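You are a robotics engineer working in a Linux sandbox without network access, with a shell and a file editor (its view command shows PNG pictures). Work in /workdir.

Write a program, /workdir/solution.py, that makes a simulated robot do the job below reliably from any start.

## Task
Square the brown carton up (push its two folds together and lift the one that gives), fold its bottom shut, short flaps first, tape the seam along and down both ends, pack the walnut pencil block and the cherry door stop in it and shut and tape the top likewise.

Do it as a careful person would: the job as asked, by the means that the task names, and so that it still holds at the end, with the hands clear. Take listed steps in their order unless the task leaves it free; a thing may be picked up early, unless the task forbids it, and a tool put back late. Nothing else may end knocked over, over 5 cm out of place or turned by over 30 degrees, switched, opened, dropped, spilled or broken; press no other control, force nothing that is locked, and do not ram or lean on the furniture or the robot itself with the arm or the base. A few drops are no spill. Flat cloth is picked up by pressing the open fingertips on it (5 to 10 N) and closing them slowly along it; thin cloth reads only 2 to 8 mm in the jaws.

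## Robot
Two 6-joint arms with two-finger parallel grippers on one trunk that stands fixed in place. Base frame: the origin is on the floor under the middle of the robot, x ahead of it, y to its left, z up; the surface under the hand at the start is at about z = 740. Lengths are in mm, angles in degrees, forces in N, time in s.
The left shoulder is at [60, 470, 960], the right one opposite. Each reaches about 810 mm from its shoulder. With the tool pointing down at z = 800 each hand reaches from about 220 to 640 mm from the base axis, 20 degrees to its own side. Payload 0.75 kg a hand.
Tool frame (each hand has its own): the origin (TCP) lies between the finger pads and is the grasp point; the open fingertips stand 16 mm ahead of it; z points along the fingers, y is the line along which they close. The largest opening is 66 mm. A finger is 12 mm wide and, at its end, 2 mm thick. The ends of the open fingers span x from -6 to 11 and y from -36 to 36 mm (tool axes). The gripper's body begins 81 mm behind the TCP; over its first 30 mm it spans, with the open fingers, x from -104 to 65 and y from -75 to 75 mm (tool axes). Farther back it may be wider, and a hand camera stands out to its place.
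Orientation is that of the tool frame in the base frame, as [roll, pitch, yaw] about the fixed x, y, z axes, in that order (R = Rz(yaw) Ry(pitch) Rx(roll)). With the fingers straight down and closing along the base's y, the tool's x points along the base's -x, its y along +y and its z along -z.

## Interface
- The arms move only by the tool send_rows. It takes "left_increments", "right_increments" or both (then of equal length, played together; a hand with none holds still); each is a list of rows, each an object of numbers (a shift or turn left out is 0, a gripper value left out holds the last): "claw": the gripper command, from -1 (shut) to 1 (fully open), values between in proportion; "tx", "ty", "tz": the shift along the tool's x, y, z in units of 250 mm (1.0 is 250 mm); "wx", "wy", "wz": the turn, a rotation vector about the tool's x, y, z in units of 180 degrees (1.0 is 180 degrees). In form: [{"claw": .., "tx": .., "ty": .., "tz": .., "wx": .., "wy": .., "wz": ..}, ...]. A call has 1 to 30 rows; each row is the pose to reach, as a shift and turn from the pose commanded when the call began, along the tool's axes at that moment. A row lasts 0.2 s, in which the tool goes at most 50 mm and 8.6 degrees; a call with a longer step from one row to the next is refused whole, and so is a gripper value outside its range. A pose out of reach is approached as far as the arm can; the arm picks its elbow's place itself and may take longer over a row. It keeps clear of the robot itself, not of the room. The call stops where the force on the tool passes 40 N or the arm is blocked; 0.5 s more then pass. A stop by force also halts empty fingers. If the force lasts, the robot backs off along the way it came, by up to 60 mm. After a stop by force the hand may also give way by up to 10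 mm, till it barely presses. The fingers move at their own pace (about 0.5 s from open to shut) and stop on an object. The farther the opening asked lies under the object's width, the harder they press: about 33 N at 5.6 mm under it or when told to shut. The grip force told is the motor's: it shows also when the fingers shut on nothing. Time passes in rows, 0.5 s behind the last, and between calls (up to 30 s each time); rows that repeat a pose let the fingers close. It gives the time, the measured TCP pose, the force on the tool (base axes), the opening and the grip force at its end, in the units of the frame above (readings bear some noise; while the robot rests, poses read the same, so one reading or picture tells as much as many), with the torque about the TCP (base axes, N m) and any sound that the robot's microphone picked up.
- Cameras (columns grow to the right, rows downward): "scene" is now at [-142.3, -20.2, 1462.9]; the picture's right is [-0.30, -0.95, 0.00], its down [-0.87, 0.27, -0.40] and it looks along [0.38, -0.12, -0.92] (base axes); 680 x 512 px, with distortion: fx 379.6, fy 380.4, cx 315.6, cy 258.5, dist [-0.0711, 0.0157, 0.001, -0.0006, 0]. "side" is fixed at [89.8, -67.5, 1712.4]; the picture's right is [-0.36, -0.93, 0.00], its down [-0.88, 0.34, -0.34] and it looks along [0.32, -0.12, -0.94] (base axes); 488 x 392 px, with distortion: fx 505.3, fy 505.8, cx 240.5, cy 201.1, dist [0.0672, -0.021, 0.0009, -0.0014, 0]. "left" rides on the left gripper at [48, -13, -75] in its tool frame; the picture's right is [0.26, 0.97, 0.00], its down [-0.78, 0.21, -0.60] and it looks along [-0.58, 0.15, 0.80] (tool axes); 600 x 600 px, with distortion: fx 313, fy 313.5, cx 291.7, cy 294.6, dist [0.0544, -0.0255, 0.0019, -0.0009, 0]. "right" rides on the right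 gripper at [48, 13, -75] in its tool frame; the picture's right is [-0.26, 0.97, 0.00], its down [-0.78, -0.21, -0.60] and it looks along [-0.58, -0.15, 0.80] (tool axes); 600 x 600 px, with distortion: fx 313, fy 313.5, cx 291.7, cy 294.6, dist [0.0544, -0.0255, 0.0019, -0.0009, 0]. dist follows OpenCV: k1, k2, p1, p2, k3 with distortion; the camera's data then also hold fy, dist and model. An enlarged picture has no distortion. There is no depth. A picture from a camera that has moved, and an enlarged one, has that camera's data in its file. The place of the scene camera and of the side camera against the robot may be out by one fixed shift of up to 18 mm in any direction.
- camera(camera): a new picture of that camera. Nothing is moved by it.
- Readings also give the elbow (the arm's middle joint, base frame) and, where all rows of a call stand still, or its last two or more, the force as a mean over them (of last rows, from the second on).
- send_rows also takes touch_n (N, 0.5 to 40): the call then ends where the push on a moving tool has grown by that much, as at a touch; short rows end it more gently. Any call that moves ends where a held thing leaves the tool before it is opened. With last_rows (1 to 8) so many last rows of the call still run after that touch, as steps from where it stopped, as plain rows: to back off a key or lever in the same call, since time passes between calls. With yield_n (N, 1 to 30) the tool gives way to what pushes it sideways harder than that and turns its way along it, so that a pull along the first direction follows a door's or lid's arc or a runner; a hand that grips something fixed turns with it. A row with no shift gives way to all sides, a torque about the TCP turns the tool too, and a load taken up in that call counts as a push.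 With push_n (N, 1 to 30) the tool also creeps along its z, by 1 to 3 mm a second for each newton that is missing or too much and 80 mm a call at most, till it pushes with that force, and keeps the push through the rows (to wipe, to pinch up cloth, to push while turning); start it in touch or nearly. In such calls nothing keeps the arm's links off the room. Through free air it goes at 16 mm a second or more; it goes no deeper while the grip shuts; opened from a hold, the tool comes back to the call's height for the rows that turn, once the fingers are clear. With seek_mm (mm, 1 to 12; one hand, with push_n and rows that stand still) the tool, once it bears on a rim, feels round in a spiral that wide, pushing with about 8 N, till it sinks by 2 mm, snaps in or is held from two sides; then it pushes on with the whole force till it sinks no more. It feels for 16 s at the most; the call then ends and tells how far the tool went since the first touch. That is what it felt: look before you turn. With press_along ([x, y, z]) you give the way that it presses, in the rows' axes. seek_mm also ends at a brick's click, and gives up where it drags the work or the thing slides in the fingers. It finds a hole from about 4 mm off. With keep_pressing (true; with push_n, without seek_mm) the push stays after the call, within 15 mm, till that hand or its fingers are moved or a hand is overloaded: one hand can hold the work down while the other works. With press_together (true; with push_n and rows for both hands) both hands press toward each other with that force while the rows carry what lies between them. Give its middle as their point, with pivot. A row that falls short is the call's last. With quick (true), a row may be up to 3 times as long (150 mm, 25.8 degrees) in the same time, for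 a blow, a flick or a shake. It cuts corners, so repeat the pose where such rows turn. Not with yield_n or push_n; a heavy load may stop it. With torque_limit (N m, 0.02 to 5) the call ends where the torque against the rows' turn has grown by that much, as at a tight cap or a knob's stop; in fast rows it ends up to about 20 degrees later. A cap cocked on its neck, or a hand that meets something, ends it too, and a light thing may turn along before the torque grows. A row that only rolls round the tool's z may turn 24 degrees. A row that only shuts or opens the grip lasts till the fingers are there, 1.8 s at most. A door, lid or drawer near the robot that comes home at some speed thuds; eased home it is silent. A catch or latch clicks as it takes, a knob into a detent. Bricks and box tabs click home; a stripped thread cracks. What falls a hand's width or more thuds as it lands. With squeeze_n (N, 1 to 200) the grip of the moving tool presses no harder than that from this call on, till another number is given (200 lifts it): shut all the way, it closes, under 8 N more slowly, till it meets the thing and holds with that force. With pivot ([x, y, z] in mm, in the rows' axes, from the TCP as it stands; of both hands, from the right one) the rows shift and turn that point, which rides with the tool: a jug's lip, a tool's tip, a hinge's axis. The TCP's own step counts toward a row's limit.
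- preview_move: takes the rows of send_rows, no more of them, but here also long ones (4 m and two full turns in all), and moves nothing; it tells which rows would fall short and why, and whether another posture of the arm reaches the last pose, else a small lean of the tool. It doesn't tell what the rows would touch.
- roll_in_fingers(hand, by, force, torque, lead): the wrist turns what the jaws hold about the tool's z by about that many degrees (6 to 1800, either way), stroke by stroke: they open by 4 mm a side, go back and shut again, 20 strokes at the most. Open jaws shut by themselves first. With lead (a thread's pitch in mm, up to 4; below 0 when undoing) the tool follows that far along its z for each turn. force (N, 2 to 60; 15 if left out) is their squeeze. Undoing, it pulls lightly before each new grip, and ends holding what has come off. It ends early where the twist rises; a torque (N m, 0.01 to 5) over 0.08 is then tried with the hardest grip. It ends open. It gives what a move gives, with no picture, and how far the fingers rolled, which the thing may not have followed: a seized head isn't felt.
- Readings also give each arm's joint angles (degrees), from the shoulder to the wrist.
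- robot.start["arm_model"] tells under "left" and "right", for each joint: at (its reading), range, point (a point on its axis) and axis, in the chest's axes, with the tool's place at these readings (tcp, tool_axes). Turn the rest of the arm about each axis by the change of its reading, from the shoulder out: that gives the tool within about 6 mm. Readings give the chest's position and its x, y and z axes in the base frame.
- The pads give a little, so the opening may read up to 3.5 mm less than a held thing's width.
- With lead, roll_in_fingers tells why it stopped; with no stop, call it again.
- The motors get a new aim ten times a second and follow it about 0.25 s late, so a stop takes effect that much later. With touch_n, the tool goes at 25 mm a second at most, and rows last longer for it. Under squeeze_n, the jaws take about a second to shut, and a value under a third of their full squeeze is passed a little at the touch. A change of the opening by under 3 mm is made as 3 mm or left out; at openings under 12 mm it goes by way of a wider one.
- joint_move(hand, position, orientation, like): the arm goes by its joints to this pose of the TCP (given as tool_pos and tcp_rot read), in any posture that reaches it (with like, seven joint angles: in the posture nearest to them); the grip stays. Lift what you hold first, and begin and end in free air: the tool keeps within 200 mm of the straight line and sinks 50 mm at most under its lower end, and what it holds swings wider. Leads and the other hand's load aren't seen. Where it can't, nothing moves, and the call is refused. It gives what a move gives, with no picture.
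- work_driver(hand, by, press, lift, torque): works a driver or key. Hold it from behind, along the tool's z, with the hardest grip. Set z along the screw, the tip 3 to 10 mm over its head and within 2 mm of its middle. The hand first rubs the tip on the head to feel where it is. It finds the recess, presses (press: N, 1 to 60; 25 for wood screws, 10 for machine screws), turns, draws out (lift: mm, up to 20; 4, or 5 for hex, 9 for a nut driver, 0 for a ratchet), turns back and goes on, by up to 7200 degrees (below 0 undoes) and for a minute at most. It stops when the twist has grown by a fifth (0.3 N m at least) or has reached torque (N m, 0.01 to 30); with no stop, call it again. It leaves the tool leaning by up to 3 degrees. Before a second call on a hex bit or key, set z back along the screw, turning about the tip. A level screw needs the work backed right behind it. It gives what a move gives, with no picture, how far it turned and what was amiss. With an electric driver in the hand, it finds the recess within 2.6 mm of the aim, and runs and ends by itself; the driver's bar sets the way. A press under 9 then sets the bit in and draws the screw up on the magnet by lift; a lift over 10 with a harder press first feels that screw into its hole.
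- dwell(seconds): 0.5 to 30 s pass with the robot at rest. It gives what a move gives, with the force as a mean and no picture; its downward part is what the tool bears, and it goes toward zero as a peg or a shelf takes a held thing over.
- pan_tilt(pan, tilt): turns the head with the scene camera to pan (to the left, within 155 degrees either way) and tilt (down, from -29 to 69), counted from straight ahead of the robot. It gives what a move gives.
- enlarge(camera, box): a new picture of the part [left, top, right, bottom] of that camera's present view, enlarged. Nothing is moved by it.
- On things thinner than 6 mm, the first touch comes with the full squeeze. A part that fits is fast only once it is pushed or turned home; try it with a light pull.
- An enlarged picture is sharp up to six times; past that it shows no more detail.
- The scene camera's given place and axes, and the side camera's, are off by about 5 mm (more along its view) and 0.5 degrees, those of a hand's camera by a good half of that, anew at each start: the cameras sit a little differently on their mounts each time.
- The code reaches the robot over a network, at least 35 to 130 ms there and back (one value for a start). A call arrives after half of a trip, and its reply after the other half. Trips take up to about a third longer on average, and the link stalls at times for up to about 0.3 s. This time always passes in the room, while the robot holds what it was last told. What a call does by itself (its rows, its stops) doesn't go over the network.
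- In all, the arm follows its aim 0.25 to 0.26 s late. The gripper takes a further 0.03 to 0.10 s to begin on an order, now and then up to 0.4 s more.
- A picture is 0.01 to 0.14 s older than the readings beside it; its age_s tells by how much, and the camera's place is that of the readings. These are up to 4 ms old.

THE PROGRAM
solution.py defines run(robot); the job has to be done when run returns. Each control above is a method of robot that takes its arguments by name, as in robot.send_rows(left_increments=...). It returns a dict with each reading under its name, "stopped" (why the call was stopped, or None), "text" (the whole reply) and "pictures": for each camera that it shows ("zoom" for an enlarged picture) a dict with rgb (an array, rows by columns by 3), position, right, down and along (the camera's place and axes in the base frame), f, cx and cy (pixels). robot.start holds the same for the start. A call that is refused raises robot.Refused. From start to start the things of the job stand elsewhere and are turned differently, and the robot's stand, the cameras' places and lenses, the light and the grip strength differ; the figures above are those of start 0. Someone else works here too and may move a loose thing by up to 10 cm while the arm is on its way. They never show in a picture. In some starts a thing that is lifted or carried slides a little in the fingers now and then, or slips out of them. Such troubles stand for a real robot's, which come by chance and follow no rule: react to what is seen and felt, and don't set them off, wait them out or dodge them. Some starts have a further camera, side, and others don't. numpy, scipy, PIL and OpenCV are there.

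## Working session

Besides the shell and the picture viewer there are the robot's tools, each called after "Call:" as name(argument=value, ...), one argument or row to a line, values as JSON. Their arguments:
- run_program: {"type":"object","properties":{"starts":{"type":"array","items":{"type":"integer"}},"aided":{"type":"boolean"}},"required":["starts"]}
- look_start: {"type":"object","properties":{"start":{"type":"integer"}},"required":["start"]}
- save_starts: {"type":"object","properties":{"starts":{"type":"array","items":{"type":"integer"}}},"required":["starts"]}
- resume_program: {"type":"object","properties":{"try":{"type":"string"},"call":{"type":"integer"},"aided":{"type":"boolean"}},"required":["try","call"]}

Start 0 reads:
clock: 0.0
left_tool_pos: [351.4, 9.6, 986.8]
left_tcp_rot: [179.1, -0.6, 179.7]
left_ft_force: [0.6, -0.1, 0.1]
left_moment: [-0.03, 0.01, 0.03]
left_gripper_width: 66.0
left_finger_force: 0.0
left_joint angles: [57.6, 44.9, 0.0, 34.4, 0.1, 101.8, 57.3]
left_elbow: [196.0, 256.2, 1130.0]
right_tool_pos: [297.2, -346.0, 978.3]
right_tcp_rot: [-179.6, -0.6, -179.9]
right_ft_force: [-0.2, -0.3, -0.2]
right_moment: [-0.02, 0.03, 0.01]
right_gripper_width: 66.0
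right_finger_force: 0.2
right_joint angles: [27.6, -14.4, 0.0, 121.3, -0.1, 73.8, 27.5]
right_elbow: [45.0, -477.9, 1265.2]
chest position: [0.0, -0.1, 959.9]
chest axes: [[1.0, 0.0, 0.0], [0.0, 1.0, 0.0], [0.0, 0.0, 1.0]]
head pan, tilt: [-17.3, 66.3]
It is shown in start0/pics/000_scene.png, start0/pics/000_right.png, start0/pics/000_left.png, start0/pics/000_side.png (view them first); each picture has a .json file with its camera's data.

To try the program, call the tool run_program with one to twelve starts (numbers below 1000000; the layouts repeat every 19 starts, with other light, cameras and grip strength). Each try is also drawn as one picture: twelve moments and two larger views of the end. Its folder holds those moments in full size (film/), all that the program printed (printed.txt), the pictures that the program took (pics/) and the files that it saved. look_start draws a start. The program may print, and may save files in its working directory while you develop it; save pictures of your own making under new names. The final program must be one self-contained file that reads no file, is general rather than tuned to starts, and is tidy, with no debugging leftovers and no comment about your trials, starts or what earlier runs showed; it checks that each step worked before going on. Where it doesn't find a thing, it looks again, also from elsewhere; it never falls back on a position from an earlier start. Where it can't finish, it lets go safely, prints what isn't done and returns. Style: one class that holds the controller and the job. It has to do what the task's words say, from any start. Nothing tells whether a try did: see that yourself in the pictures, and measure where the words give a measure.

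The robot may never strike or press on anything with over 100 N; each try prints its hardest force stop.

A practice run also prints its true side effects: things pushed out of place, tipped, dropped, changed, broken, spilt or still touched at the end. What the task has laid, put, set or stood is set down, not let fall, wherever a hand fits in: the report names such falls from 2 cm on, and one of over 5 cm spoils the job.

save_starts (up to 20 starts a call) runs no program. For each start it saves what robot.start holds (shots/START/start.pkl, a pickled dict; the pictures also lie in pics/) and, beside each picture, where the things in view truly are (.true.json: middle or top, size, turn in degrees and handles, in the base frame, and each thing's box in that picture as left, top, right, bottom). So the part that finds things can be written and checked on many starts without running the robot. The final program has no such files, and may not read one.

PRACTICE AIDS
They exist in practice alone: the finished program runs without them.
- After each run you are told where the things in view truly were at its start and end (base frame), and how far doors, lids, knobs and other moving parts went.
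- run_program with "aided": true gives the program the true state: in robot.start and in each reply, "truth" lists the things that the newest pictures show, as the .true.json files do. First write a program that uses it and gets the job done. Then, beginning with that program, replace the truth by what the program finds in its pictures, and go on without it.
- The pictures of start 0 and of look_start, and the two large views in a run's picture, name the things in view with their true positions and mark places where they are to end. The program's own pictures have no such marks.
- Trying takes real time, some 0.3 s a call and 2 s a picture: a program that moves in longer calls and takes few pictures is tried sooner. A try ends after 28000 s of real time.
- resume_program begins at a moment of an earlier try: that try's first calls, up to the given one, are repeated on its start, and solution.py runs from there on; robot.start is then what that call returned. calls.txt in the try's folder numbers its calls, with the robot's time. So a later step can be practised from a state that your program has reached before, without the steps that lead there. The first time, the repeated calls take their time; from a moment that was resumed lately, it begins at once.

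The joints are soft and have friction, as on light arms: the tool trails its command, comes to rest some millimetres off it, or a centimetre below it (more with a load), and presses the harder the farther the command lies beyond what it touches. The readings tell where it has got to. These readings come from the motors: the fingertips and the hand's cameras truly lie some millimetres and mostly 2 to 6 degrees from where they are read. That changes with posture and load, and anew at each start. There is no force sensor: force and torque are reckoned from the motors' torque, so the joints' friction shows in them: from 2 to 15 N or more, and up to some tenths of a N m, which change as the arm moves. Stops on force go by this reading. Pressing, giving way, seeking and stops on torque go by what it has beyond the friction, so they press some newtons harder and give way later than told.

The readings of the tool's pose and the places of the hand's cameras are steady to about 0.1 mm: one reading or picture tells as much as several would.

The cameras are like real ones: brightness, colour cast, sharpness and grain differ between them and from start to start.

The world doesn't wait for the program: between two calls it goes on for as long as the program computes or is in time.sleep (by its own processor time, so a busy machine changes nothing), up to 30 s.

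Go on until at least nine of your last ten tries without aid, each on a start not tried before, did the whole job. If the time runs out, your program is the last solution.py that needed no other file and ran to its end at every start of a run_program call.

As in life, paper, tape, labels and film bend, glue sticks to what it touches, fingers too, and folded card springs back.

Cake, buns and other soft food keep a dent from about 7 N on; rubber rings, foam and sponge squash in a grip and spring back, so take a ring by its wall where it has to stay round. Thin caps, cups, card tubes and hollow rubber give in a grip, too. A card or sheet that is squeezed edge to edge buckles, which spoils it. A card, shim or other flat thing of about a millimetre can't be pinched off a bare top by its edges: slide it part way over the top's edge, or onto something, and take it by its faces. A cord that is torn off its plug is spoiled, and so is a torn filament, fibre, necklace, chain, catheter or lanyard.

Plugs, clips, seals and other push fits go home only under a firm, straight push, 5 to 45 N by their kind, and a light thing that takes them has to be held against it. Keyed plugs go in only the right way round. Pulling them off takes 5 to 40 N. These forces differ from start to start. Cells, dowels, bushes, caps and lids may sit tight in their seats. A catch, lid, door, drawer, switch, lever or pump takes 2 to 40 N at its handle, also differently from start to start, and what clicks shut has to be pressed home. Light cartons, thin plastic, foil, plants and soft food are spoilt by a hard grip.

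```bash
cd /workdir; ls -laR . | head -50; cat start0/pics/*.json; nproc; free -g; python3 -V
```

```text
.:
total 16
drwxr-xr-x  4 agent agent 4096 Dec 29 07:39 .
drwxr-xr-x 22 root  root  4096 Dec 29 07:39 ..
drwxr-xr-x  2 agent agent 4096 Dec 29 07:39 pics
drwxr-xr-x  3 agent agent 4096 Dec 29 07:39 start0

./pics:
total 8
drwxr-xr-x 2 agent agent 4096 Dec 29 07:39 .
drwxr-xr-x 4 agent agent 4096 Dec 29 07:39 ..

./start0:
total 12
drwxr-xr-x 3 agent agent 4096 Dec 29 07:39 .
drwxr-xr-x 4 agent agent 4096 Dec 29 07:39 ..
drwxr-xr-x 2 agent agent 4096 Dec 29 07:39 pics

./start0/pics:
total 1736
drwxr-xr-x 2 agent agent   4096 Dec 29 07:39 .
drwxr-xr-x 3 agent agent   4096 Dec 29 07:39 ..
-rw-r--r-- 1 agent agent    273 Jan  1  1970 000_left.json
-rw-r--r-- 1 agent agent 478788 Jan  1  1970 000_left.png
-rw-r--r-- 1 agent agent    278 Jan  1  1970 000_right.json
-rw-r--r-- 1 agent agent 495231 Jan  1  1970 000_right.png
-rw-r--r-- 1 agent agent    275 Jan  1  1970 000_scene.json
-rw-r--r-- 1 agent agent 461872 Jan  1  1970 000_scene.png
-rw-r--r-- 1 agent agent    273 Jan  1  1970 000_side.json
-rw-r--r-- 1 agent agent 315305 Jan  1  1970 000_side.png
{"position": [304.5, -4.2, 1060.8], "right": [-0.2511, 0.9678, 0.0182], "down": [0.7836, 0.1922, 0.5907], "along": [0.5682, 0.1626, -0.8067], "f": 313.0, "cx": 291.7, "cy": 294.6, "fy": 313.5, "dist": [0.0544, -0.0255, 0.0019, -0.0009, 0], "model": "radial", "age_s": 0.04}{"position": [249.6, -332.7, 1052.4], "right": [0.2534, 0.9674, -0.0095], "down": [0.7828, -0.1992, 0.5895], "along": [0.5684, -0.1568, -0.8077], "f": 313.0, "cx": 291.7, "cy": 294.6, "fy": 313.5, "dist": [0.0544, -0.0255, 0.0019, -0.0009, 0], "model": "radial", "age_s": 0.026}{"position": [-142.3, -20.2, 1462.9], "right": [-0.2979, -0.9546, 0.0], "down":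 [-0.874, 0.2727, -0.4021], "along": [0.3838, -0.1198, -0.9156], "f": 379.6, "cx": 315.6, "cy": 258.5, "fy": 380.4, "dist": [-0.0711, 0.0157, 0.001, -0.0006, 0], "model": "radial", "age_s": 0.024}{"position": [89.8, -67.5, 1712.4], "right": [-0.3573, -0.934, 0.0], "down": [-0.8792, 0.3363, -0.3376], "along": [0.3153, -0.1206, -0.9413], "f": 505.3, "cx": 240.5, "cy": 201.1, "fy": 505.8, "dist": [0.0672, -0.021, 0.0009, -0.0014, 0], "model": "radial", "age_s": 0.051}2
               total        used        free      shared  buff/cache   available
Mem:               3           0           3           0           0           3
Swap:              0           0           0
Python 3.13.15
```

View /workdir/start0/pics/000_scene.png

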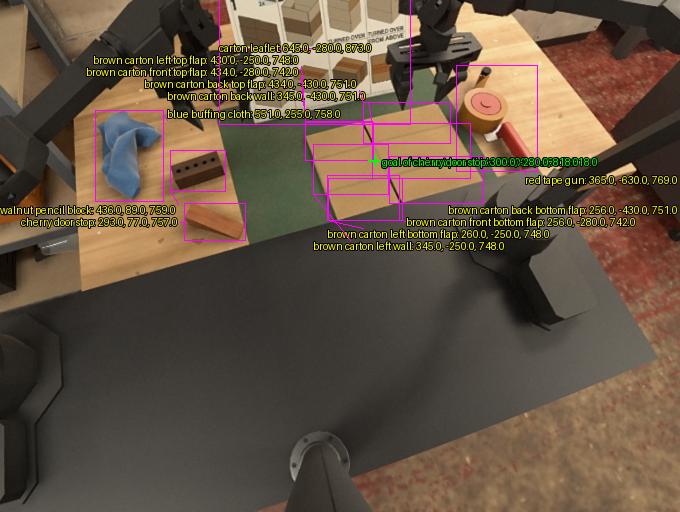

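View /workdir/start0/pics/000_side.png

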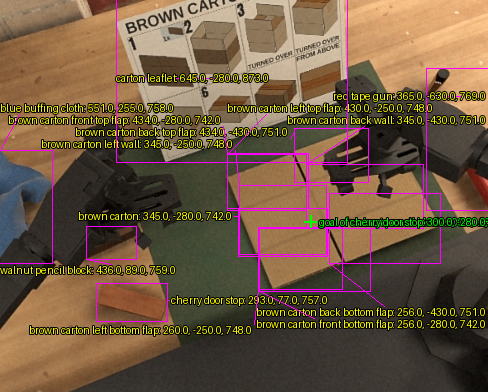

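View /workdir/start0/pics/000_left.png

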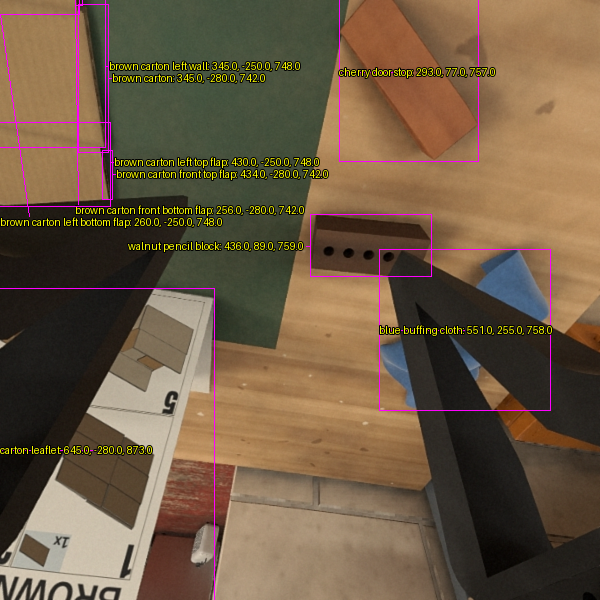

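View /workdir/start0/pics/000_right.png

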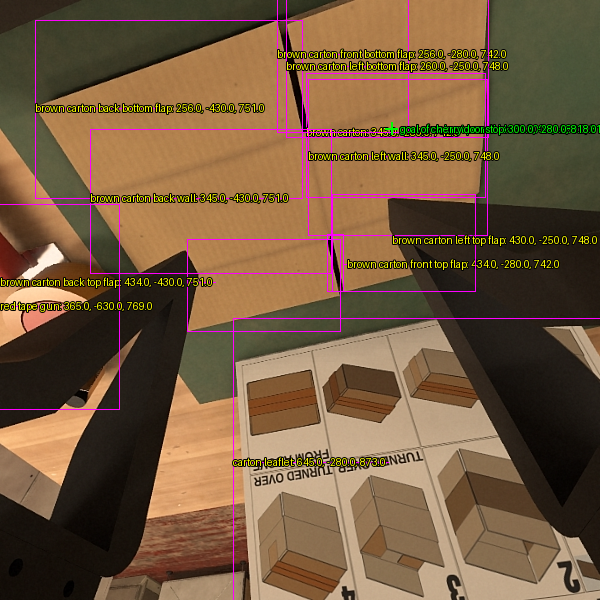

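Call:
save_starts(
  starts=[0,1,2,3,4,5,6,7,8,9,10,11,12,13,14,15,16,17,18],
)

```text
shots/0: start.pkl, pics/000_scene.true.json, pics/000_right.true.json, pics/000_left.true.json, pics/000_side.true.json
shots/1: start.pkl, pics/000_scene.true.json, pics/000_right.true.json, pics/000_left.true.json, pics/000_side.true.json
shots/2: start.pkl, pics/000_scene.true.json, pics/000_right.true.json, pics/000_left.true.json, pics/000_side.true.json
shots/3: start.pkl, pics/000_scene.true.json, pics/000_right.true.json, pics/000_left.true.json, pics/000_side.true.json
shots/4: start.pkl, pics/000_scene.true.json, pics/000_right.true.json, pics/000_left.true.json, pics/000_side.true.json
shots/5: start.pkl, pics/000_scene.true.json, pics/000_right.true.json, pics/000_left.true.json, pics/000_side.true.json
shots/6: start.pkl, pics/000_scene.true.json, pics/000_right.true.json, pics/000_left.true.json, pics/000_side.true.json
shots/7: start.pkl, pics/000_scene.true.json, pics/000_right.true.json, pics/000_left.true.json, pics/000_side.true.json
shots/8: start.pkl, pics/000_scene.true.json, pics/000_right.true.json, pics/000_left.true.json, pics/000_side.true.json
shots/9: start.pkl, pics/000_scene.true.json, pics/000_right.true.json, pics/000_left.true.json, pics/000_side.true.json
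shots/10: start.pkl, pics/000_scene.true.json, pics/000_right.true.json, pics/000_left.true.json, pics/000_side.true.json
shots/11: start.pkl, pics/000_scene.true.json, pics/000_right.true.json, pics/000_left.true.json, pics/000_side.true.json
shots/12: start.pkl, pics/000_scene.true.json, pics/000_right.true.json, pics/000_left.true.json, pics/000_side.true.json
shots/13: start.pkl, pics/000_scene.true.json, pics/000_right.true.json, pics/000_left.true.json, pics/000_side.true.json
shots/14: start.pkl, pics/000_scene.true.json, pics/000_right.true.json, pics/000_left.true.json, pics/000_side.true.json
shots/15: start.pkl, pics/000_scene.true.json, pics/000_right.true.json, pics/000_left.true.json, pics/000_side.true.json
shots/16: start.pkl, pics/000_scene.true.json, pics/000_right.true.json, pics/000_left.true.json, pics/000_side.true.json
shots/17: start.pkl, pics/000_scene.true.json, pics/000_right.true.json, pics/000_left.true.json, pics/000_side.true.json
shots/18: start.pkl, pics/000_scene.true.json, pics/000_right.true.json, pics/000_left.true.json, pics/000_side.true.json
```

```bash
cd /workdir; ls -R shots/0; cat shots/0/pics/000_scene.true.json; echo; python3 -c "
import pickle
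s=pickle.load(open('shots/0/start.pkl','rb'))
for k,v in s.items():
    if k=='pictures':
        for c,p in v.items(): print(c,{a:(b if a!='rgb' else b.shape) for a,b in p.items()})
    else: print(k,':',v)
"
```

```text
shots/0:
pics
start.pkl

shots/0/pics:
000_left.json
000_left.png
000_left.true.json
000_right.json
000_right.png
000_right.true.json
000_scene.json
000_scene.png
000_scene.true.json
000_side.json
000_side.png
000_side.true.json
{"time_s": 0.0, "things": [{"name": "brown carton", "centre": [345.0, -280.0, 742.0], "size": [210.0, 101.0, 4.0], "yaw": -90.0, "tilt": 0, "foot_top_z": [740.0, 743.0]}, {"name": "walnut pencil block", "centre": [436.0, 89.0, 759.0], "size": [110.0, 44.0, 38.0], "yaw": 95.0, "tilt": 0, "foot_top_z": [740.0, 778.0], "box": [170, 150, 225, 191]}, {"name": "brown carton inside", "top": [300.0, -280.0, 818.0], "size": [198.0, 138.0], "yaw": -90.0}, {"name": "cherry door stop", "centre": [293.0, 77.0, 757.0], "size": [120.0, 38.0, 34.0], "yaw": -125.0, "tilt": 0, "foot_top_z": [740.0, 774.0], "box": [184, 203, 245, 240]}, {"name": "brown carton back bottom flap", "centre": [256.0, -430.0, 751.0], "handles": [[226.0, -464.0, 751.0]], "moves": "turns", "axis": [0.0, -1.0, 0.0], "pivot": [294.0, -430.0, 751.0], "now": 0.0, "shut_open": [90.0, 0.0], "box": [389, 156, 483, 203]}, {"name": "brown carton back wall", "centre": [345.0, -430.0, 751.0], "moves": "turns", "axis": [-1.0, 0.0, 0.0], "pivot": [345.0, -535.0, 749.0], "now": 178.0, "shut_open": [90.0, 0.0], "box": [372, 123, 470, 178]}, {"name": "brown carton front bottom flap", "centre": [256.0, -280.0, 742.0], "handles": [[226.0, -246.0, 742.0]], "moves": "turns", "axis": [0.0, 1.0, 0.0], "pivot": [294.0, -280.0, 742.0], "now": 0.0, "shut_open": [90.0, 0.0], "box": [328, 178, 402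, 220]}, {"name": "brown carton left bottom flap", "centre": [260.0, -250.0, 748.0], "handles": [[230.0, -274.0, 749.0]], "moves": "turns", "axis": [0.0, -1.0, 0.03], "pivot": [298.0, -250.0, 748.0], "now": 0.0, "shut_open": [90.0, 0.0], "box": [327, 175, 399, 220]}, {"name": "brown carton left wall", "centre": [345.0, -250.0, 748.0], "moves": "turns", "axis": [-1.0, 0.0, 0.0], "pivot": [345.0, -325.0, 749.0], "now": 2.0, "shut_open": [90.0, 0.0], "box": [313, 144, 388, 194]}, {"name": "brown carton back top flap", "centre": [434.0, -430.0, 751.0], "handles": [[464.0, -430.0, 751.0]], "moves": "turns", "axis": [0.0, 1.0, 0.0], "pivot": [396.0, -430.0, 751.0], "now": 0.0, "shut_open": [90.0, 0.0], "box": [363, 102, 450, 143]}, {"name": "brown carton front top flap", "centre": [434.0, -280.0, 742.0], "handles": [[464.0, -280.0, 742.0]], "moves": "turns", "axis": [0.0, -1.0, 0.0], "pivot": [396.0, -280.0, 742.0], "now": 0.0, "shut_open": [90.0, 0.0], "box": [305, 122, 373, 160]}, {"name": "brown carton left top flap", "centre": [430.0, -250.0, 748.0], "handles": [[460.0, -250.0, 748.0]], "moves": "turns", "axis": [0.0, 1.0, -0.03], "pivot": [392.0, -250.0, 748.0], "now": 0.0, "shut_open": [90.0, 0.0], "box": [305, 121, 372, 160]}, {"name": "red tape gun", "centre": [365.0, -630.0, 769.0], "size": [307.0, 125.0, 58.0], "yaw": 0.0, "tilt": 0, "foot_top_z": [740.0, 798.0], "handles": [[271.0, -647.0, 769.0]], "box": [456, 65, 537, 171]}, {"name": "carton leaflet", "centre": [645.0, -280.0, 873.0], "size": [420.0, 193.0, 265.0], "yaw": -90.0, "tilt": 0, "foot_top_z": [740.0, 1005.0], "box": [219, -30, 410, 124]}, {"name": "blue buffing cloth", "centre": [551.0, 255.0, 758.0], "corners": [[671.0, 322.0, 741.0], [415.0, 251.0, 741.0], [432.0, 230.0, 760.0], [695.0, 239.0, 741.0]],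 "top_z": 801.0, "own_corners": [[442.0, 226.0, 741.0], [550.0, 252.0, 741.0], [671.0, 322.0, 741.0], [574.0, 191.0, 741.0]], "lies_open": 0.26, "box": [95, 110, 163, 201]}]}
stopped : None
text : clock: 0.0
left_tool_pos: [351.4, 9.6, 986.8]
left_tcp_rot: [179.1, -0.6, 179.7]
left_ft_force: [0.6, -0.1, 0.1]
left_moment: [-0.03, 0.01, 0.03]
left_gripper_width: 66.0
left_finger_force: 0.0
left_joint angles: [57.6, 44.9, 0.0, 34.4, 0.1, 101.8, 57.3]
left_elbow: [196.0, 256.2, 1130.0]
right_tool_pos: [297.2, -346.0, 978.3]
right_tcp_rot: [-179.6, -0.6, -179.9]
right_ft_force: [-0.2, -0.3, -0.2]
right_moment: [-0.02, 0.03, 0.01]
right_gripper_width: 66.0
right_finger_force: 0.2
right_joint angles: [27.6, -14.4, 0.0, 121.3, -0.1, 73.8, 27.5]
right_elbow: [45.0, -477.9, 1265.2]
chest position: [0.0, -0.1, 959.9]
chest axes: [[1.0, 0.0, 0.0], [0.0, 1.0, 0.0], [0.0, 0.0, 1.0]]
head pan, tilt: [-17.3, 66.3]
clock : 0.0
left_tool_pos : [351.4, 9.6, 986.8]
left_tcp_rot : [179.1, -0.6, 179.7]
left_ft_force : [0.6, -0.1, 0.1]
left_moment : [-0.03, 0.01, 0.03]
left_gripper_width : 66.0
left_finger_force : 0.0
left_joint angles : [57.6, 44.9, 0.0, 34.4, 0.1, 101.8, 57.3]
left_elbow : [196.0, 256.2, 1130.0]
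right_tool_pos : [297.2, -346.0, 978.3]
right_tcp_rot : [-179.6, -0.6, -179.9]
right_ft_force : [-0.2, -0.3, -0.2]
right_moment : [-0.02, 0.03, 0.01]
right_gripper_width : 66.0
right_finger_force : 0.2
right_joint angles : [27.6, -14.4, 0.0, 121.3, -0.1, 73.8, 27.5]
right_elbow : [45.0, -477.9, 1265.2]
chest position : [0.0, -0.1, 959.9]
chest axes : [[1.0, 0.0, 0.0], [0.0, 1.0, 0.0], [0.0, 0.0, 1.0]]
head pan, tilt : [-17.3, 66.3]
scene {'position': array([-142.3,  -20.2, 1462.9]), 'right': array([-0.2979, -0.9546,  0.    ]), 'down': array([-0.874 ,  0.2727, -0.4021]), 'along': array([ 0.3838, -0.1198, -0.9156]), 'f': 379.6, 'cx': 315.6, 'cy': 258.5, 'fy': 380.4, 'dist': array([-0.0711,  0.0157,  0.001 , -0.0006,  0.    ]), 'model': 'radial', 'age_s': 0.024, 'rgb': (512, 680, 3)}
right {'position': array([ 249.6, -332.7, 1052.4]), 'right': array([ 0.2534,  0.9674, -0.0095]), 'down': array([ 0.7828, -0.1992,  0.5895]), 'along': array([ 0.5684, -0.1568, -0.8077]), 'f': 313.0, 'cx': 291.7, 'cy': 294.6, 'fy': 313.5, 'dist': array([ 0.0544, -0.0255,  0.0019, -0.0009,  0.    ]), 'model': 'radial', 'age_s': 0.026, 'rgb': (600, 600, 3)}
left {'position': array([ 304.5,   -4.2, 1060.8]), 'right': array([-0.2511,  0.9678,  0.0182]), 'down': array([0.7836, 0.1922, 0.5907]), 'along': array([ 0.5682,  0.1626, -0.8067]), 'f': 313.0, 'cx': 291.7, 'cy': 294.6, 'fy': 313.5, 'dist': array([ 0.0544, -0.0255,  0.0019, -0.0009,  0.    ]), 'model': 'radial', 'age_s': 0.04, 'rgb': (600, 600, 3)}
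side {'position': array([  89.8,  -67.5, 1712.4]), 'right': array([-0.3573, -0.934 ,  0.    ]), 'down': array([-0.8792,  0.3363, -0.3376]), 'along': array([ 0.3153, -0.1206, -0.9413]), 'f': 505.3, 'cx': 240.5, 'cy': 201.1, 'fy': 505.8, 'dist': array([ 0.0672, -0.021 ,  0.0009, -0.0014,  0.    ]), 'model': 'radial', 'age_s': 0.051, 'rgb': (392, 488, 3)}
arm_model : {'left': {'at': [57.62, 44.91, 0.01, 34.35, 0.11, 101.85, 57.27], 'range': [[-175.0, 175.0], [-104.0, 70.0], [0.0, 0.0], [2.0, 178.0], [-175.0, 175.0], [-105.0, 126.0], [-175.0, 175.0]], 'point': [[60.0, 470.0, -48.0], [60.0, 470.0, 0.0], [60.0, 470.0, 0.0], [196.0, 255.5, 170.4], [301.2, 89.6, 207.7], [353.8, 6.6, 226.3], [352.6, 8.2, 121.6]], 'axis': [[0.0, 0.0, -1.0], [0.8445, 0.5355, 0.0], [0.0, 0.0, 0.0], [0.8445, 0.5355, 0.0], [-0.5261, 0.8297, -0.1864], [0.8447, 0.5352, -0.002], [0.012, -0.0152, 0.9998]], 'slides': [False, False, False, False, False, False, False], 'tcp': [351.5, 9.6, 26.6], 'tool_axes': [[-0.9999, 0.0056, 0.0113], [0.0058, 0.9999, 0.0152], [-0.0112, 0.0152, -0.9998]]}, 'right': {'at': [27.62, -14.36, 0.0, 121.29, -0.07, 73.84, 27.48], 'range': [[-175.0, 175.0], [-104.0, 70.0], [0.0, 0.0], [2.0, 178.0], [-175.0, 175.0], [-105.0, 126.0], [-175.0, 175.0]], 'point': [[60.0, -470.0, -48.0], [60.0, -470.0, 0.0], [60.0, -470.0, 0.0], [45.2, -477.8, 305.4], [214.7, -389.0, 247.2], [299.5, -344.7, 218.1], [298.3, -345.5, 113.3]], 'axis': [[0.0, 0.0, 1.0], [-0.4636, 0.886, 0.0], [0.0, 0.0, 0.0], [-0.4636, 0.886, 0.0], [0.8477, 0.4435, -0.2911], [-0.4639, 0.8859, -0.0011], [-0.0114, -0.0072, -0.9999]], 'slides': [False, False, False, False, False, False, False], 'tcp': [297.3, -346.1, 18.3], 'tool_axes': [[-0.9999, -0.002, 0.0106], [-0.0021, 1.0, -0.0072], [-0.0106, -0.0072, -0.9999]]}}
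```

```bash
cd /workdir; python3 -c "
import json,pickle
for i in range(19):
    t=json.load(open(f'shots/{i}/pics/000_scene.true.json'))
    s=pickle.load(open(f'shots/{i}/start.pkl','rb'))
    print('--',i,s['left_tool_pos'],s['right_tool_pos'],s['head pan, tilt'],s['chest position'],list(s['pictures']))
    for o in t['things']:
        if 'size' in o: print('   ',o['name'],o.get('centre',o.get('top')),o['size'],o['yaw'],o.get('handles',''))
        elif 'carton' not in o['name']: print('   ',o['name'],o['centre'])
"
python3 -c "
from PIL import Image
W=Image.new('RGB',(680*3,512*2))
for k in range(4):
    W=Image.new('RGB',(680*3,512*2))
    for j in range(6):
        i=k*6+j
        if i<19: W.paste(Image.open(f'shots/{i}/pics/000_scene.png'),((j%3)*680,(j//3)*512))
    W.save(f'/tmp/m{k}.png')
"
```

```text
-- 0 [351.4, 9.6, 986.8] [297.2, -346.0, 978.3] [-17.3, 66.3] [0.0, -0.1, 959.9] ['scene', 'right', 'left', 'side']
    brown carton [345.0, -280.0, 742.0] [210.0, 101.0, 4.0] -90.0 
    walnut pencil block [436.0, 89.0, 759.0] [110.0, 44.0, 38.0] 95.0 
    brown carton inside [300.0, -280.0, 818.0] [198.0, 138.0] -90.0 
    cherry door stop [293.0, 77.0, 757.0] [120.0, 38.0, 34.0] -125.0 
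    red tape gun [365.0, -630.0, 769.0] [307.0, 125.0, 58.0] 0.0 [[271.0, -647.0, 769.0]]
    carton leaflet [645.0, -280.0, 873.0] [420.0, 193.0, 265.0] -90.0 
    blue buffing cloth [551.0, 255.0, 758.0]
-- 1 [409.4, 558.8, 933.8] [372.8, -401.2, 1029.5] [-18.2, 49.9] [0.1, -0.1, 960.0] ['scene', 'right', 'left', 'side']
    brown carton [377.0, -370.0, 742.0] [210.0, 101.0, 4.0] -54.0 
    walnut pencil block [551.0, 74.0, 759.0] [110.0, 44.0, 38.0] 132.0 
    brown carton inside [341.0, -397.0, 819.0] [198.0, 138.0] -54.0 
    cherry door stop [350.0, 52.0, 757.0] [120.0, 38.0, 34.0] 126.0 
    red tape gun [491.0, -648.0, 769.0] [307.0, 125.0, 58.0] -12.0 [[396.0, -645.0, 769.0]]
    blue buffing cloth [651.0, 255.0, 758.0]
    carton leaflet [760.0, -299.0, 873.0] [420.0, 193.0, 265.0] -89.0 
-- 2 [420.3, 230.5, 992.7] [328.9, -125.5, 1010.7] [2.5, 57.5] [-0.0, 0.1, 960.0] ['scene', 'right', 'left', 'side']
    brown carton [369.0, -103.0, 742.0] [210.0, 101.0, 4.0] -67.0 
    walnut pencil block [475.0, 256.0, 759.0] [110.0, 44.0, 38.0] 136.0 
    brown carton inside [328.0, -121.0, 818.0] [198.0, 138.0] -67.0 
    cherry door stop [298.0, 239.0, 757.0] [120.0, 38.0, 34.0] 174.0 
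    blue buffing cloth [601.0, 455.0, 758.0]
    red tape gun [395.0, -408.0, 769.0] [307.0, 125.0, 58.0] -20.0 [[301.0, -393.0, 769.0]]
-- 3 [277.9, 78.2, 1058.8] [355.9, -217.9, 972.5] [-19.2, 59.4] [-0.0, -0.1, 959.9] ['scene', 'right', 'left', 'side']
    brown carton [434.0, -149.0, 742.0] [210.0, 101.0, 4.0] -112.0 
    walnut pencil block [444.0, 143.0, 759.0] [110.0, 44.0, 38.0] -122.0 
    brown carton inside [393.0, -133.0, 818.0] [198.0, 138.0] -112.0 
    cherry door stop [318.0, 141.0, 757.0] [120.0, 38.0, 34.0] -94.0 
    carton leaflet [702.0, -127.0, 873.0] [420.0, 193.0, 265.0] -106.0 
    red tape gun [437.0, -577.0, 769.0] [307.0, 125.0, 58.0] 21.0 [[356.0, -626.0, 769.0]]
-- 4 [388.9, 617.5, 937.4] [449.6, -378.7, 982.0] [-14.8, 47.7] [0.0, -0.0, 959.9] ['scene', 'right', 'left', 'side']
    brown carton [391.0, -243.0, 742.0] [210.0, 101.0, 4.0] -88.0 
    walnut pencil block [467.0, 45.0, 759.0] [110.0, 44.0, 38.0] -92.0 
    brown carton inside [346.0, -245.0, 818.0] [198.0, 138.0] -88.0 
    cherry door stop [304.0, 158.0, 757.0] [120.0, 38.0, 34.0] -165.0 
    red tape gun [415.0, -580.0, 769.0] [307.0, 125.0, 58.0] 0.0 [[321.0, -597.0, 769.0]]
    carton leaflet [695.0, -230.0, 873.0] [420.0, 193.0, 265.0] -90.0 
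    blue buffing cloth [601.0, 305.0, 758.0]
    touch-up case right catch [663.0, 708.0, 605.0]
-- 5 [419.6, 251.3, 1008.9] [334.0, -113.3, 1033.3] [-0.8, 53.0] [0.2, -0.0, 960.0] ['scene', 'right', 'left', 'side']
    walnut pencil block [469.0, 221.0, 759.0] [110.0, 44.0, 38.0] -94.0 
    brown carton inside [306.0, -48.0, 818.0] [198.0, 138.0] -66.0 
    cherry door stop [339.0, 231.0, 757.0] [120.0, 38.0, 34.0] 16.0 
    blue buffing cloth [601.0, 405.0, 758.0]
    carton leaflet [702.0, -95.0, 873.0] [420.0, 193.0, 265.0] -93.0 
-- 6 [398.6, 592.6, 936.0] [348.1, -336.8, 1023.6] [-1.6, 40.9] [0.1, 0.0, 960.0] ['scene', 'right', 'left', 'side']
    brown carton [383.0, -276.0, 742.0] [210.0, 101.0, 4.0] -82.0 
    walnut pencil block [554.0, -10.0, 759.0] [110.0, 44.0, 38.0] -149.0 
    brown carton inside [339.0, -282.0, 818.0] [198.0, 138.0] -82.0 
    cherry door stop [387.0, 123.0, 757.0] [120.0, 38.0, 34.0] 87.0 
    red tape gun [436.0, -621.0, 769.0] [307.0, 125.0, 58.0] 5.0 [[344.0, -646.0, 769.0]]
-- 7 [323.3, 141.7, 1001.7] [315.1, -159.0, 1059.4] [9.5, 58.7] [0.2, -0.1, 959.9] ['scene', 'right', 'left', 'side']
    brown carton [461.0, -126.0, 742.0] [210.0, 101.0, 4.0] -114.0 
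    walnut pencil block [488.0, 200.0, 759.0] [110.0, 44.0, 38.0] 41.0 
    brown carton inside [420.0, -108.0, 818.0] [198.0, 138.0] -114.0 
    cherry door stop [315.0, 141.0, 757.0] [120.0, 38.0, 34.0] -133.0 
    carton leaflet [704.0, -151.0, 873.0] [420.0, 193.0, 265.0] -101.0 
-- 8 [336.8, 106.1, 1037.0] [312.7, -164.0, 1066.7] [-8.8, 64.4] [0.1, -0.0, 959.9] ['scene', 'right', 'left', 'side']
    brown carton [433.0, -178.0, 742.0] [210.0, 101.0, 4.0] -96.0 
    walnut pencil block [540.0, 187.0, 759.0] [110.0, 44.0, 38.0] -60.0 
    brown carton inside [389.0, -173.0, 818.0] [198.0, 138.0] -96.0 
    cherry door stop [377.0, 154.0, 757.0] [120.0, 38.0, 34.0] -57.0 
-- 9 [446.0, 377.5, 1009.0] [343.4, -79.4, 1021.8] [6.2, 44.5] [0.1, 0.0, 959.9] ['scene', 'right', 'left', 'side']
    brown carton [478.0, -9.0, 742.0] [210.0, 101.0, 4.0] -113.0 
    walnut pencil block [533.0, 277.0, 759.0] [110.0, 44.0, 38.0] 61.0 
    brown carton inside [437.0, 9.0, 818.0] [198.0, 138.0] -113.0 
    cherry door stop [430.0, 298.0, 757.0] [120.0, 38.0, 34.0] -73.0 
    blue buffing cloth [701.0, 455.0, 758.0]
-- 10 [336.6, 104.9, 977.3] [359.4, -212.1, 1042.2] [-4.9, 53.2] [0.0, 0.1, 959.9] ['scene', 'right', 'left', 'side']
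    brown carton [396.0, -148.0, 742.0] [210.0, 101.0, 4.0] -96.0 
    walnut pencil block [483.0, 112.0, 759.0] [110.0, 44.0, 38.0] 60.0 
    brown carton inside [351.0, -143.0, 818.0] [198.0, 138.0] -96.0 
    cherry door stop [347.0, 109.0, 757.0] [120.0, 38.0, 34.0] 14.0 
    carton leaflet [714.0, -190.0, 873.0] [420.0, 193.0, 265.0] -99.0 
    red tape gun [428.0, -499.0, 769.0] [307.0, 125.0, 58.0] -1.0 [[334.0, -515.0, 769.0]]
    blue buffing cloth [601.0, 355.0, 758.0]
-- 11 [336.7, 705.5, 1061.6] [267.1, -109.8, 1076.0] [-11.1, 45.2] [-0.1, 0.2, 960.0] ['scene', 'right', 'left', 'side']
    brown carton [343.0, -165.0, 742.0] [210.0, 101.0, 4.0] -82.0 
    walnut pencil block [503.0, 279.0, 759.0] [110.0, 44.0, 38.0] 158.0 
    brown carton inside [299.0, -172.0, 818.0] [198.0, 138.0] -82.0 
    cherry door stop [378.0, 283.0, 757.0] [120.0, 38.0, 34.0] -92.0 
-- 12 [350.5, 35.3, 988.1] [414.5, -354.7, 998.2] [-11.5, 45.9] [-0.1, -0.0, 960.0] ['scene', 'right', 'left', 'side']
    brown carton [418.0, -196.0, 742.0] [210.0, 101.0, 4.0] -77.0 
    walnut pencil block [548.0, 84.0, 759.0] [110.0, 44.0, 38.0] -54.0 
    brown carton inside [375.0, -206.0, 818.0] [198.0, 138.0] -77.0 
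    cherry door stop [403.0, 97.0, 757.0] [120.0, 38.0, 34.0] -24.0 
    red tape gun [493.0, -542.0, 769.0] [307.0, 125.0, 58.0] 20.0 [[411.0, -590.0, 769.0]]
-- 13 [375.4, 181.9, 1000.9] [336.6, -105.1, 992.1] [-3.7, 44.1] [-0.2, -0.0, 960.0] ['scene', 'right', 'left', 'side']
    brown carton [426.0, -46.0, 742.0] [210.0, 101.0, 4.0] -87.0 
    walnut pencil block [554.0, 272.0, 759.0] [110.0, 44.0, 38.0] 1.0 
    brown carton inside [381.0, -48.0, 818.0] [198.0, 138.0] -87.0 
    cherry door stop [388.0, 235.0, 757.0] [120.0, 38.0, 34.0] -28.0 
    red tape gun [457.0, -419.0, 769.0] [307.0, 125.0, 58.0] -5.0 [[362.0, -428.0, 769.0]]
    carton leaflet [750.0, -56.0, 873.0] [420.0, 193.0, 265.0] -98.0 
-- 14 [334.3, 112.3, 1000.7] [367.8, -197.0, 1029.3] [14.1, 45.8] [0.0, -0.1, 960.0] ['scene', 'right', 'left', 'side']
    brown carton [345.0, -130.0, 742.0] [210.0, 101.0, 4.0] -90.0 
    walnut pencil block [415.0, 200.0, 759.0] [110.0, 44.0, 38.0] -90.0 
    brown carton inside [300.0, -130.0, 818.0] [198.0, 138.0] -90.0 
    cherry door stop [293.0, 263.0, 757.0] [120.0, 38.0, 34.0] 162.0 
    carton leaflet [645.0, -130.0, 873.0] [420.0, 193.0, 265.0] -90.0 
    red tape gun [365.0, -480.0, 769.0] [307.0, 125.0, 58.0] 0.0 [[271.0, -497.0, 769.0]]
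    blue buffing cloth [551.0, 405.0, 758.0]
-- 15 [280.4, 66.2, 1065.4] [325.6, -134.6, 990.0] [9.2, 46.8] [0.0, -0.2, 960.1] ['scene', 'right', 'left', 'side']
    brown carton [445.0, -130.0, 742.0] [210.0, 101.0, 4.0] -90.0 
    walnut pencil block [553.0, 168.0, 759.0] [110.0, 44.0, 38.0] -99.0 
    brown carton inside [400.0, -130.0, 818.0] [198.0, 138.0] -90.0 
    cherry door stop [381.0, 168.0, 757.0] [120.0, 38.0, 34.0] 78.0 
    red tape gun [465.0, -480.0, 769.0] [307.0, 125.0, 58.0] 0.0 [[371.0, -497.0, 769.0]]
    carton leaflet [745.0, -130.0, 873.0] [420.0, 193.0, 265.0] -90.0 
-- 16 [396.7, 597.5, 935.4] [306.5, -368.5, 1031.6] [-9.3, 43.9] [0.1, 0.0, 959.9] ['scene', 'right', 'left', 'side']
    walnut pencil block [579.0, 45.0, 759.0] [110.0, 44.0, 38.0] 11.0 
    brown carton inside [476.0, -336.0, 818.0] [198.0, 138.0] -92.0 
    cherry door stop [408.0, 71.0, 757.0] [120.0, 38.0, 34.0] -91.0 
-- 17 [422.1, 760.6, 1005.5] [363.6, -204.1, 991.9] [-3.0, 52.9] [0.1, -0.2, 960.1] ['scene', 'right', 'left', 'side']
    brown carton [473.0, -161.0, 742.0] [210.0, 101.0, 4.0] -96.0 
    walnut pencil block [560.0, 239.0, 759.0] [110.0, 44.0, 38.0] 33.0 
    brown carton inside [429.0, -156.0, 818.0] [198.0, 138.0] -96.0 
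    cherry door stop [387.0, 183.0, 757.0] [120.0, 38.0, 34.0] -175.0 
    red tape gun [446.0, -501.0, 769.0] [307.0, 125.0, 58.0] -15.0 [[351.0, -493.0, 769.0]]
    carton leaflet [760.0, -169.0, 873.0] [420.0, 193.0, 265.0] -87.0 
-- 18 [346.0, 62.3, 970.5] [344.4, -236.9, 1047.4] [-8.8, 58.2] [0.1, 0.0, 960.0] ['scene', 'right', 'left', 'side']
    brown carton [405.0, -165.0, 742.0] [210.0, 101.0, 4.0] -94.0 
    walnut pencil block [480.0, 151.0, 759.0] [110.0, 44.0, 38.0] -35.0 
    brown carton inside [360.0, -162.0, 818.0] [198.0, 138.0] -94.0 
    cherry door stop [310.0, 54.0, 757.0] [120.0, 38.0, 34.0] 175.0 
    blue buffing cloth [601.0, 305.0, 758.0]
    carton leaflet [695.0, -230.0, 873.0] [420.0, 193.0, 265.0] -90.0 
    red tape gun [415.0, -580.0, 769.0] [307.0, 125.0, 58.0] 0.0 [[321.0, -597.0, 769.0]]
```

View /tmp/m0.png

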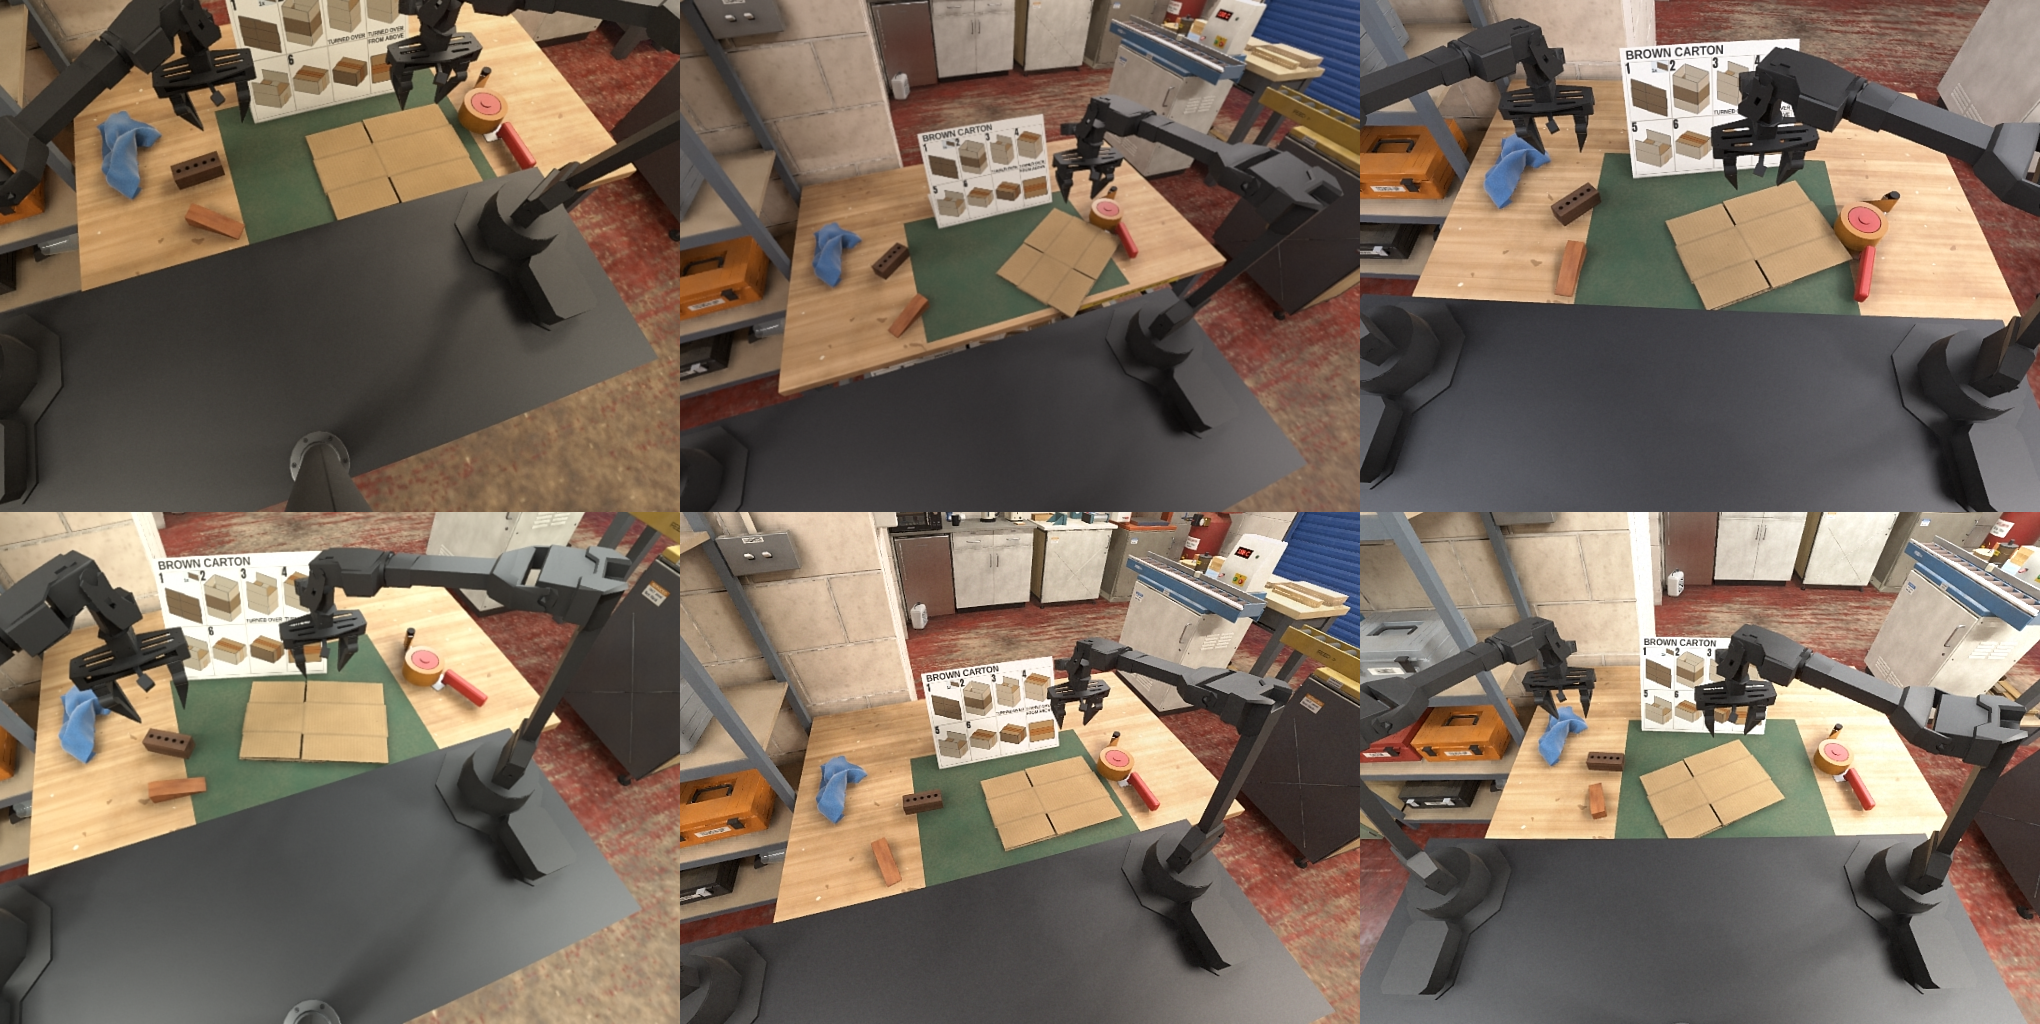

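```bash
cd /workdir; cat > solution.py <<'EOF'
import numpy as np
from PIL import Image
def run(robot):
    def sv(r,n):
        for c,p in r['pictures'].items():
            Image.fromarray(p['rgb']).save(f'{n}_{c}.png')
            print(n,c,{a:(b if a!='rgb' else b.shape) for a,b in p.items()})
    print(robot.start.get('truth'))
    print([a for a in dir(robot)])
    r=robot.joint_move(hand='right',position=[350,-650,1050],orientation=[180,0,180]); print(r)
    r=robot.camera(camera='scene'); sv(r,'a'); print(r['text'])
    r=robot.enlarge(camera='scene',box=[230,130,390,270]); sv(r,'leaf')
    r=robot.enlarge(camera='scene',box=[400,205,500,305]); sv(r,'gun')
    r=robot.enlarge(camera='scene',box=[290,230,450,350]); sv(r,'carton')
    r=robot.send_rows(right_increments=[{'tz':0.1},{'tz':0.2},{'tz':0.3},{'tz':0.4}]); sv(r,'b'); print({k:v for k,v in r.items() if k!='pictures'})
EOF
```

```text
(no output)
```

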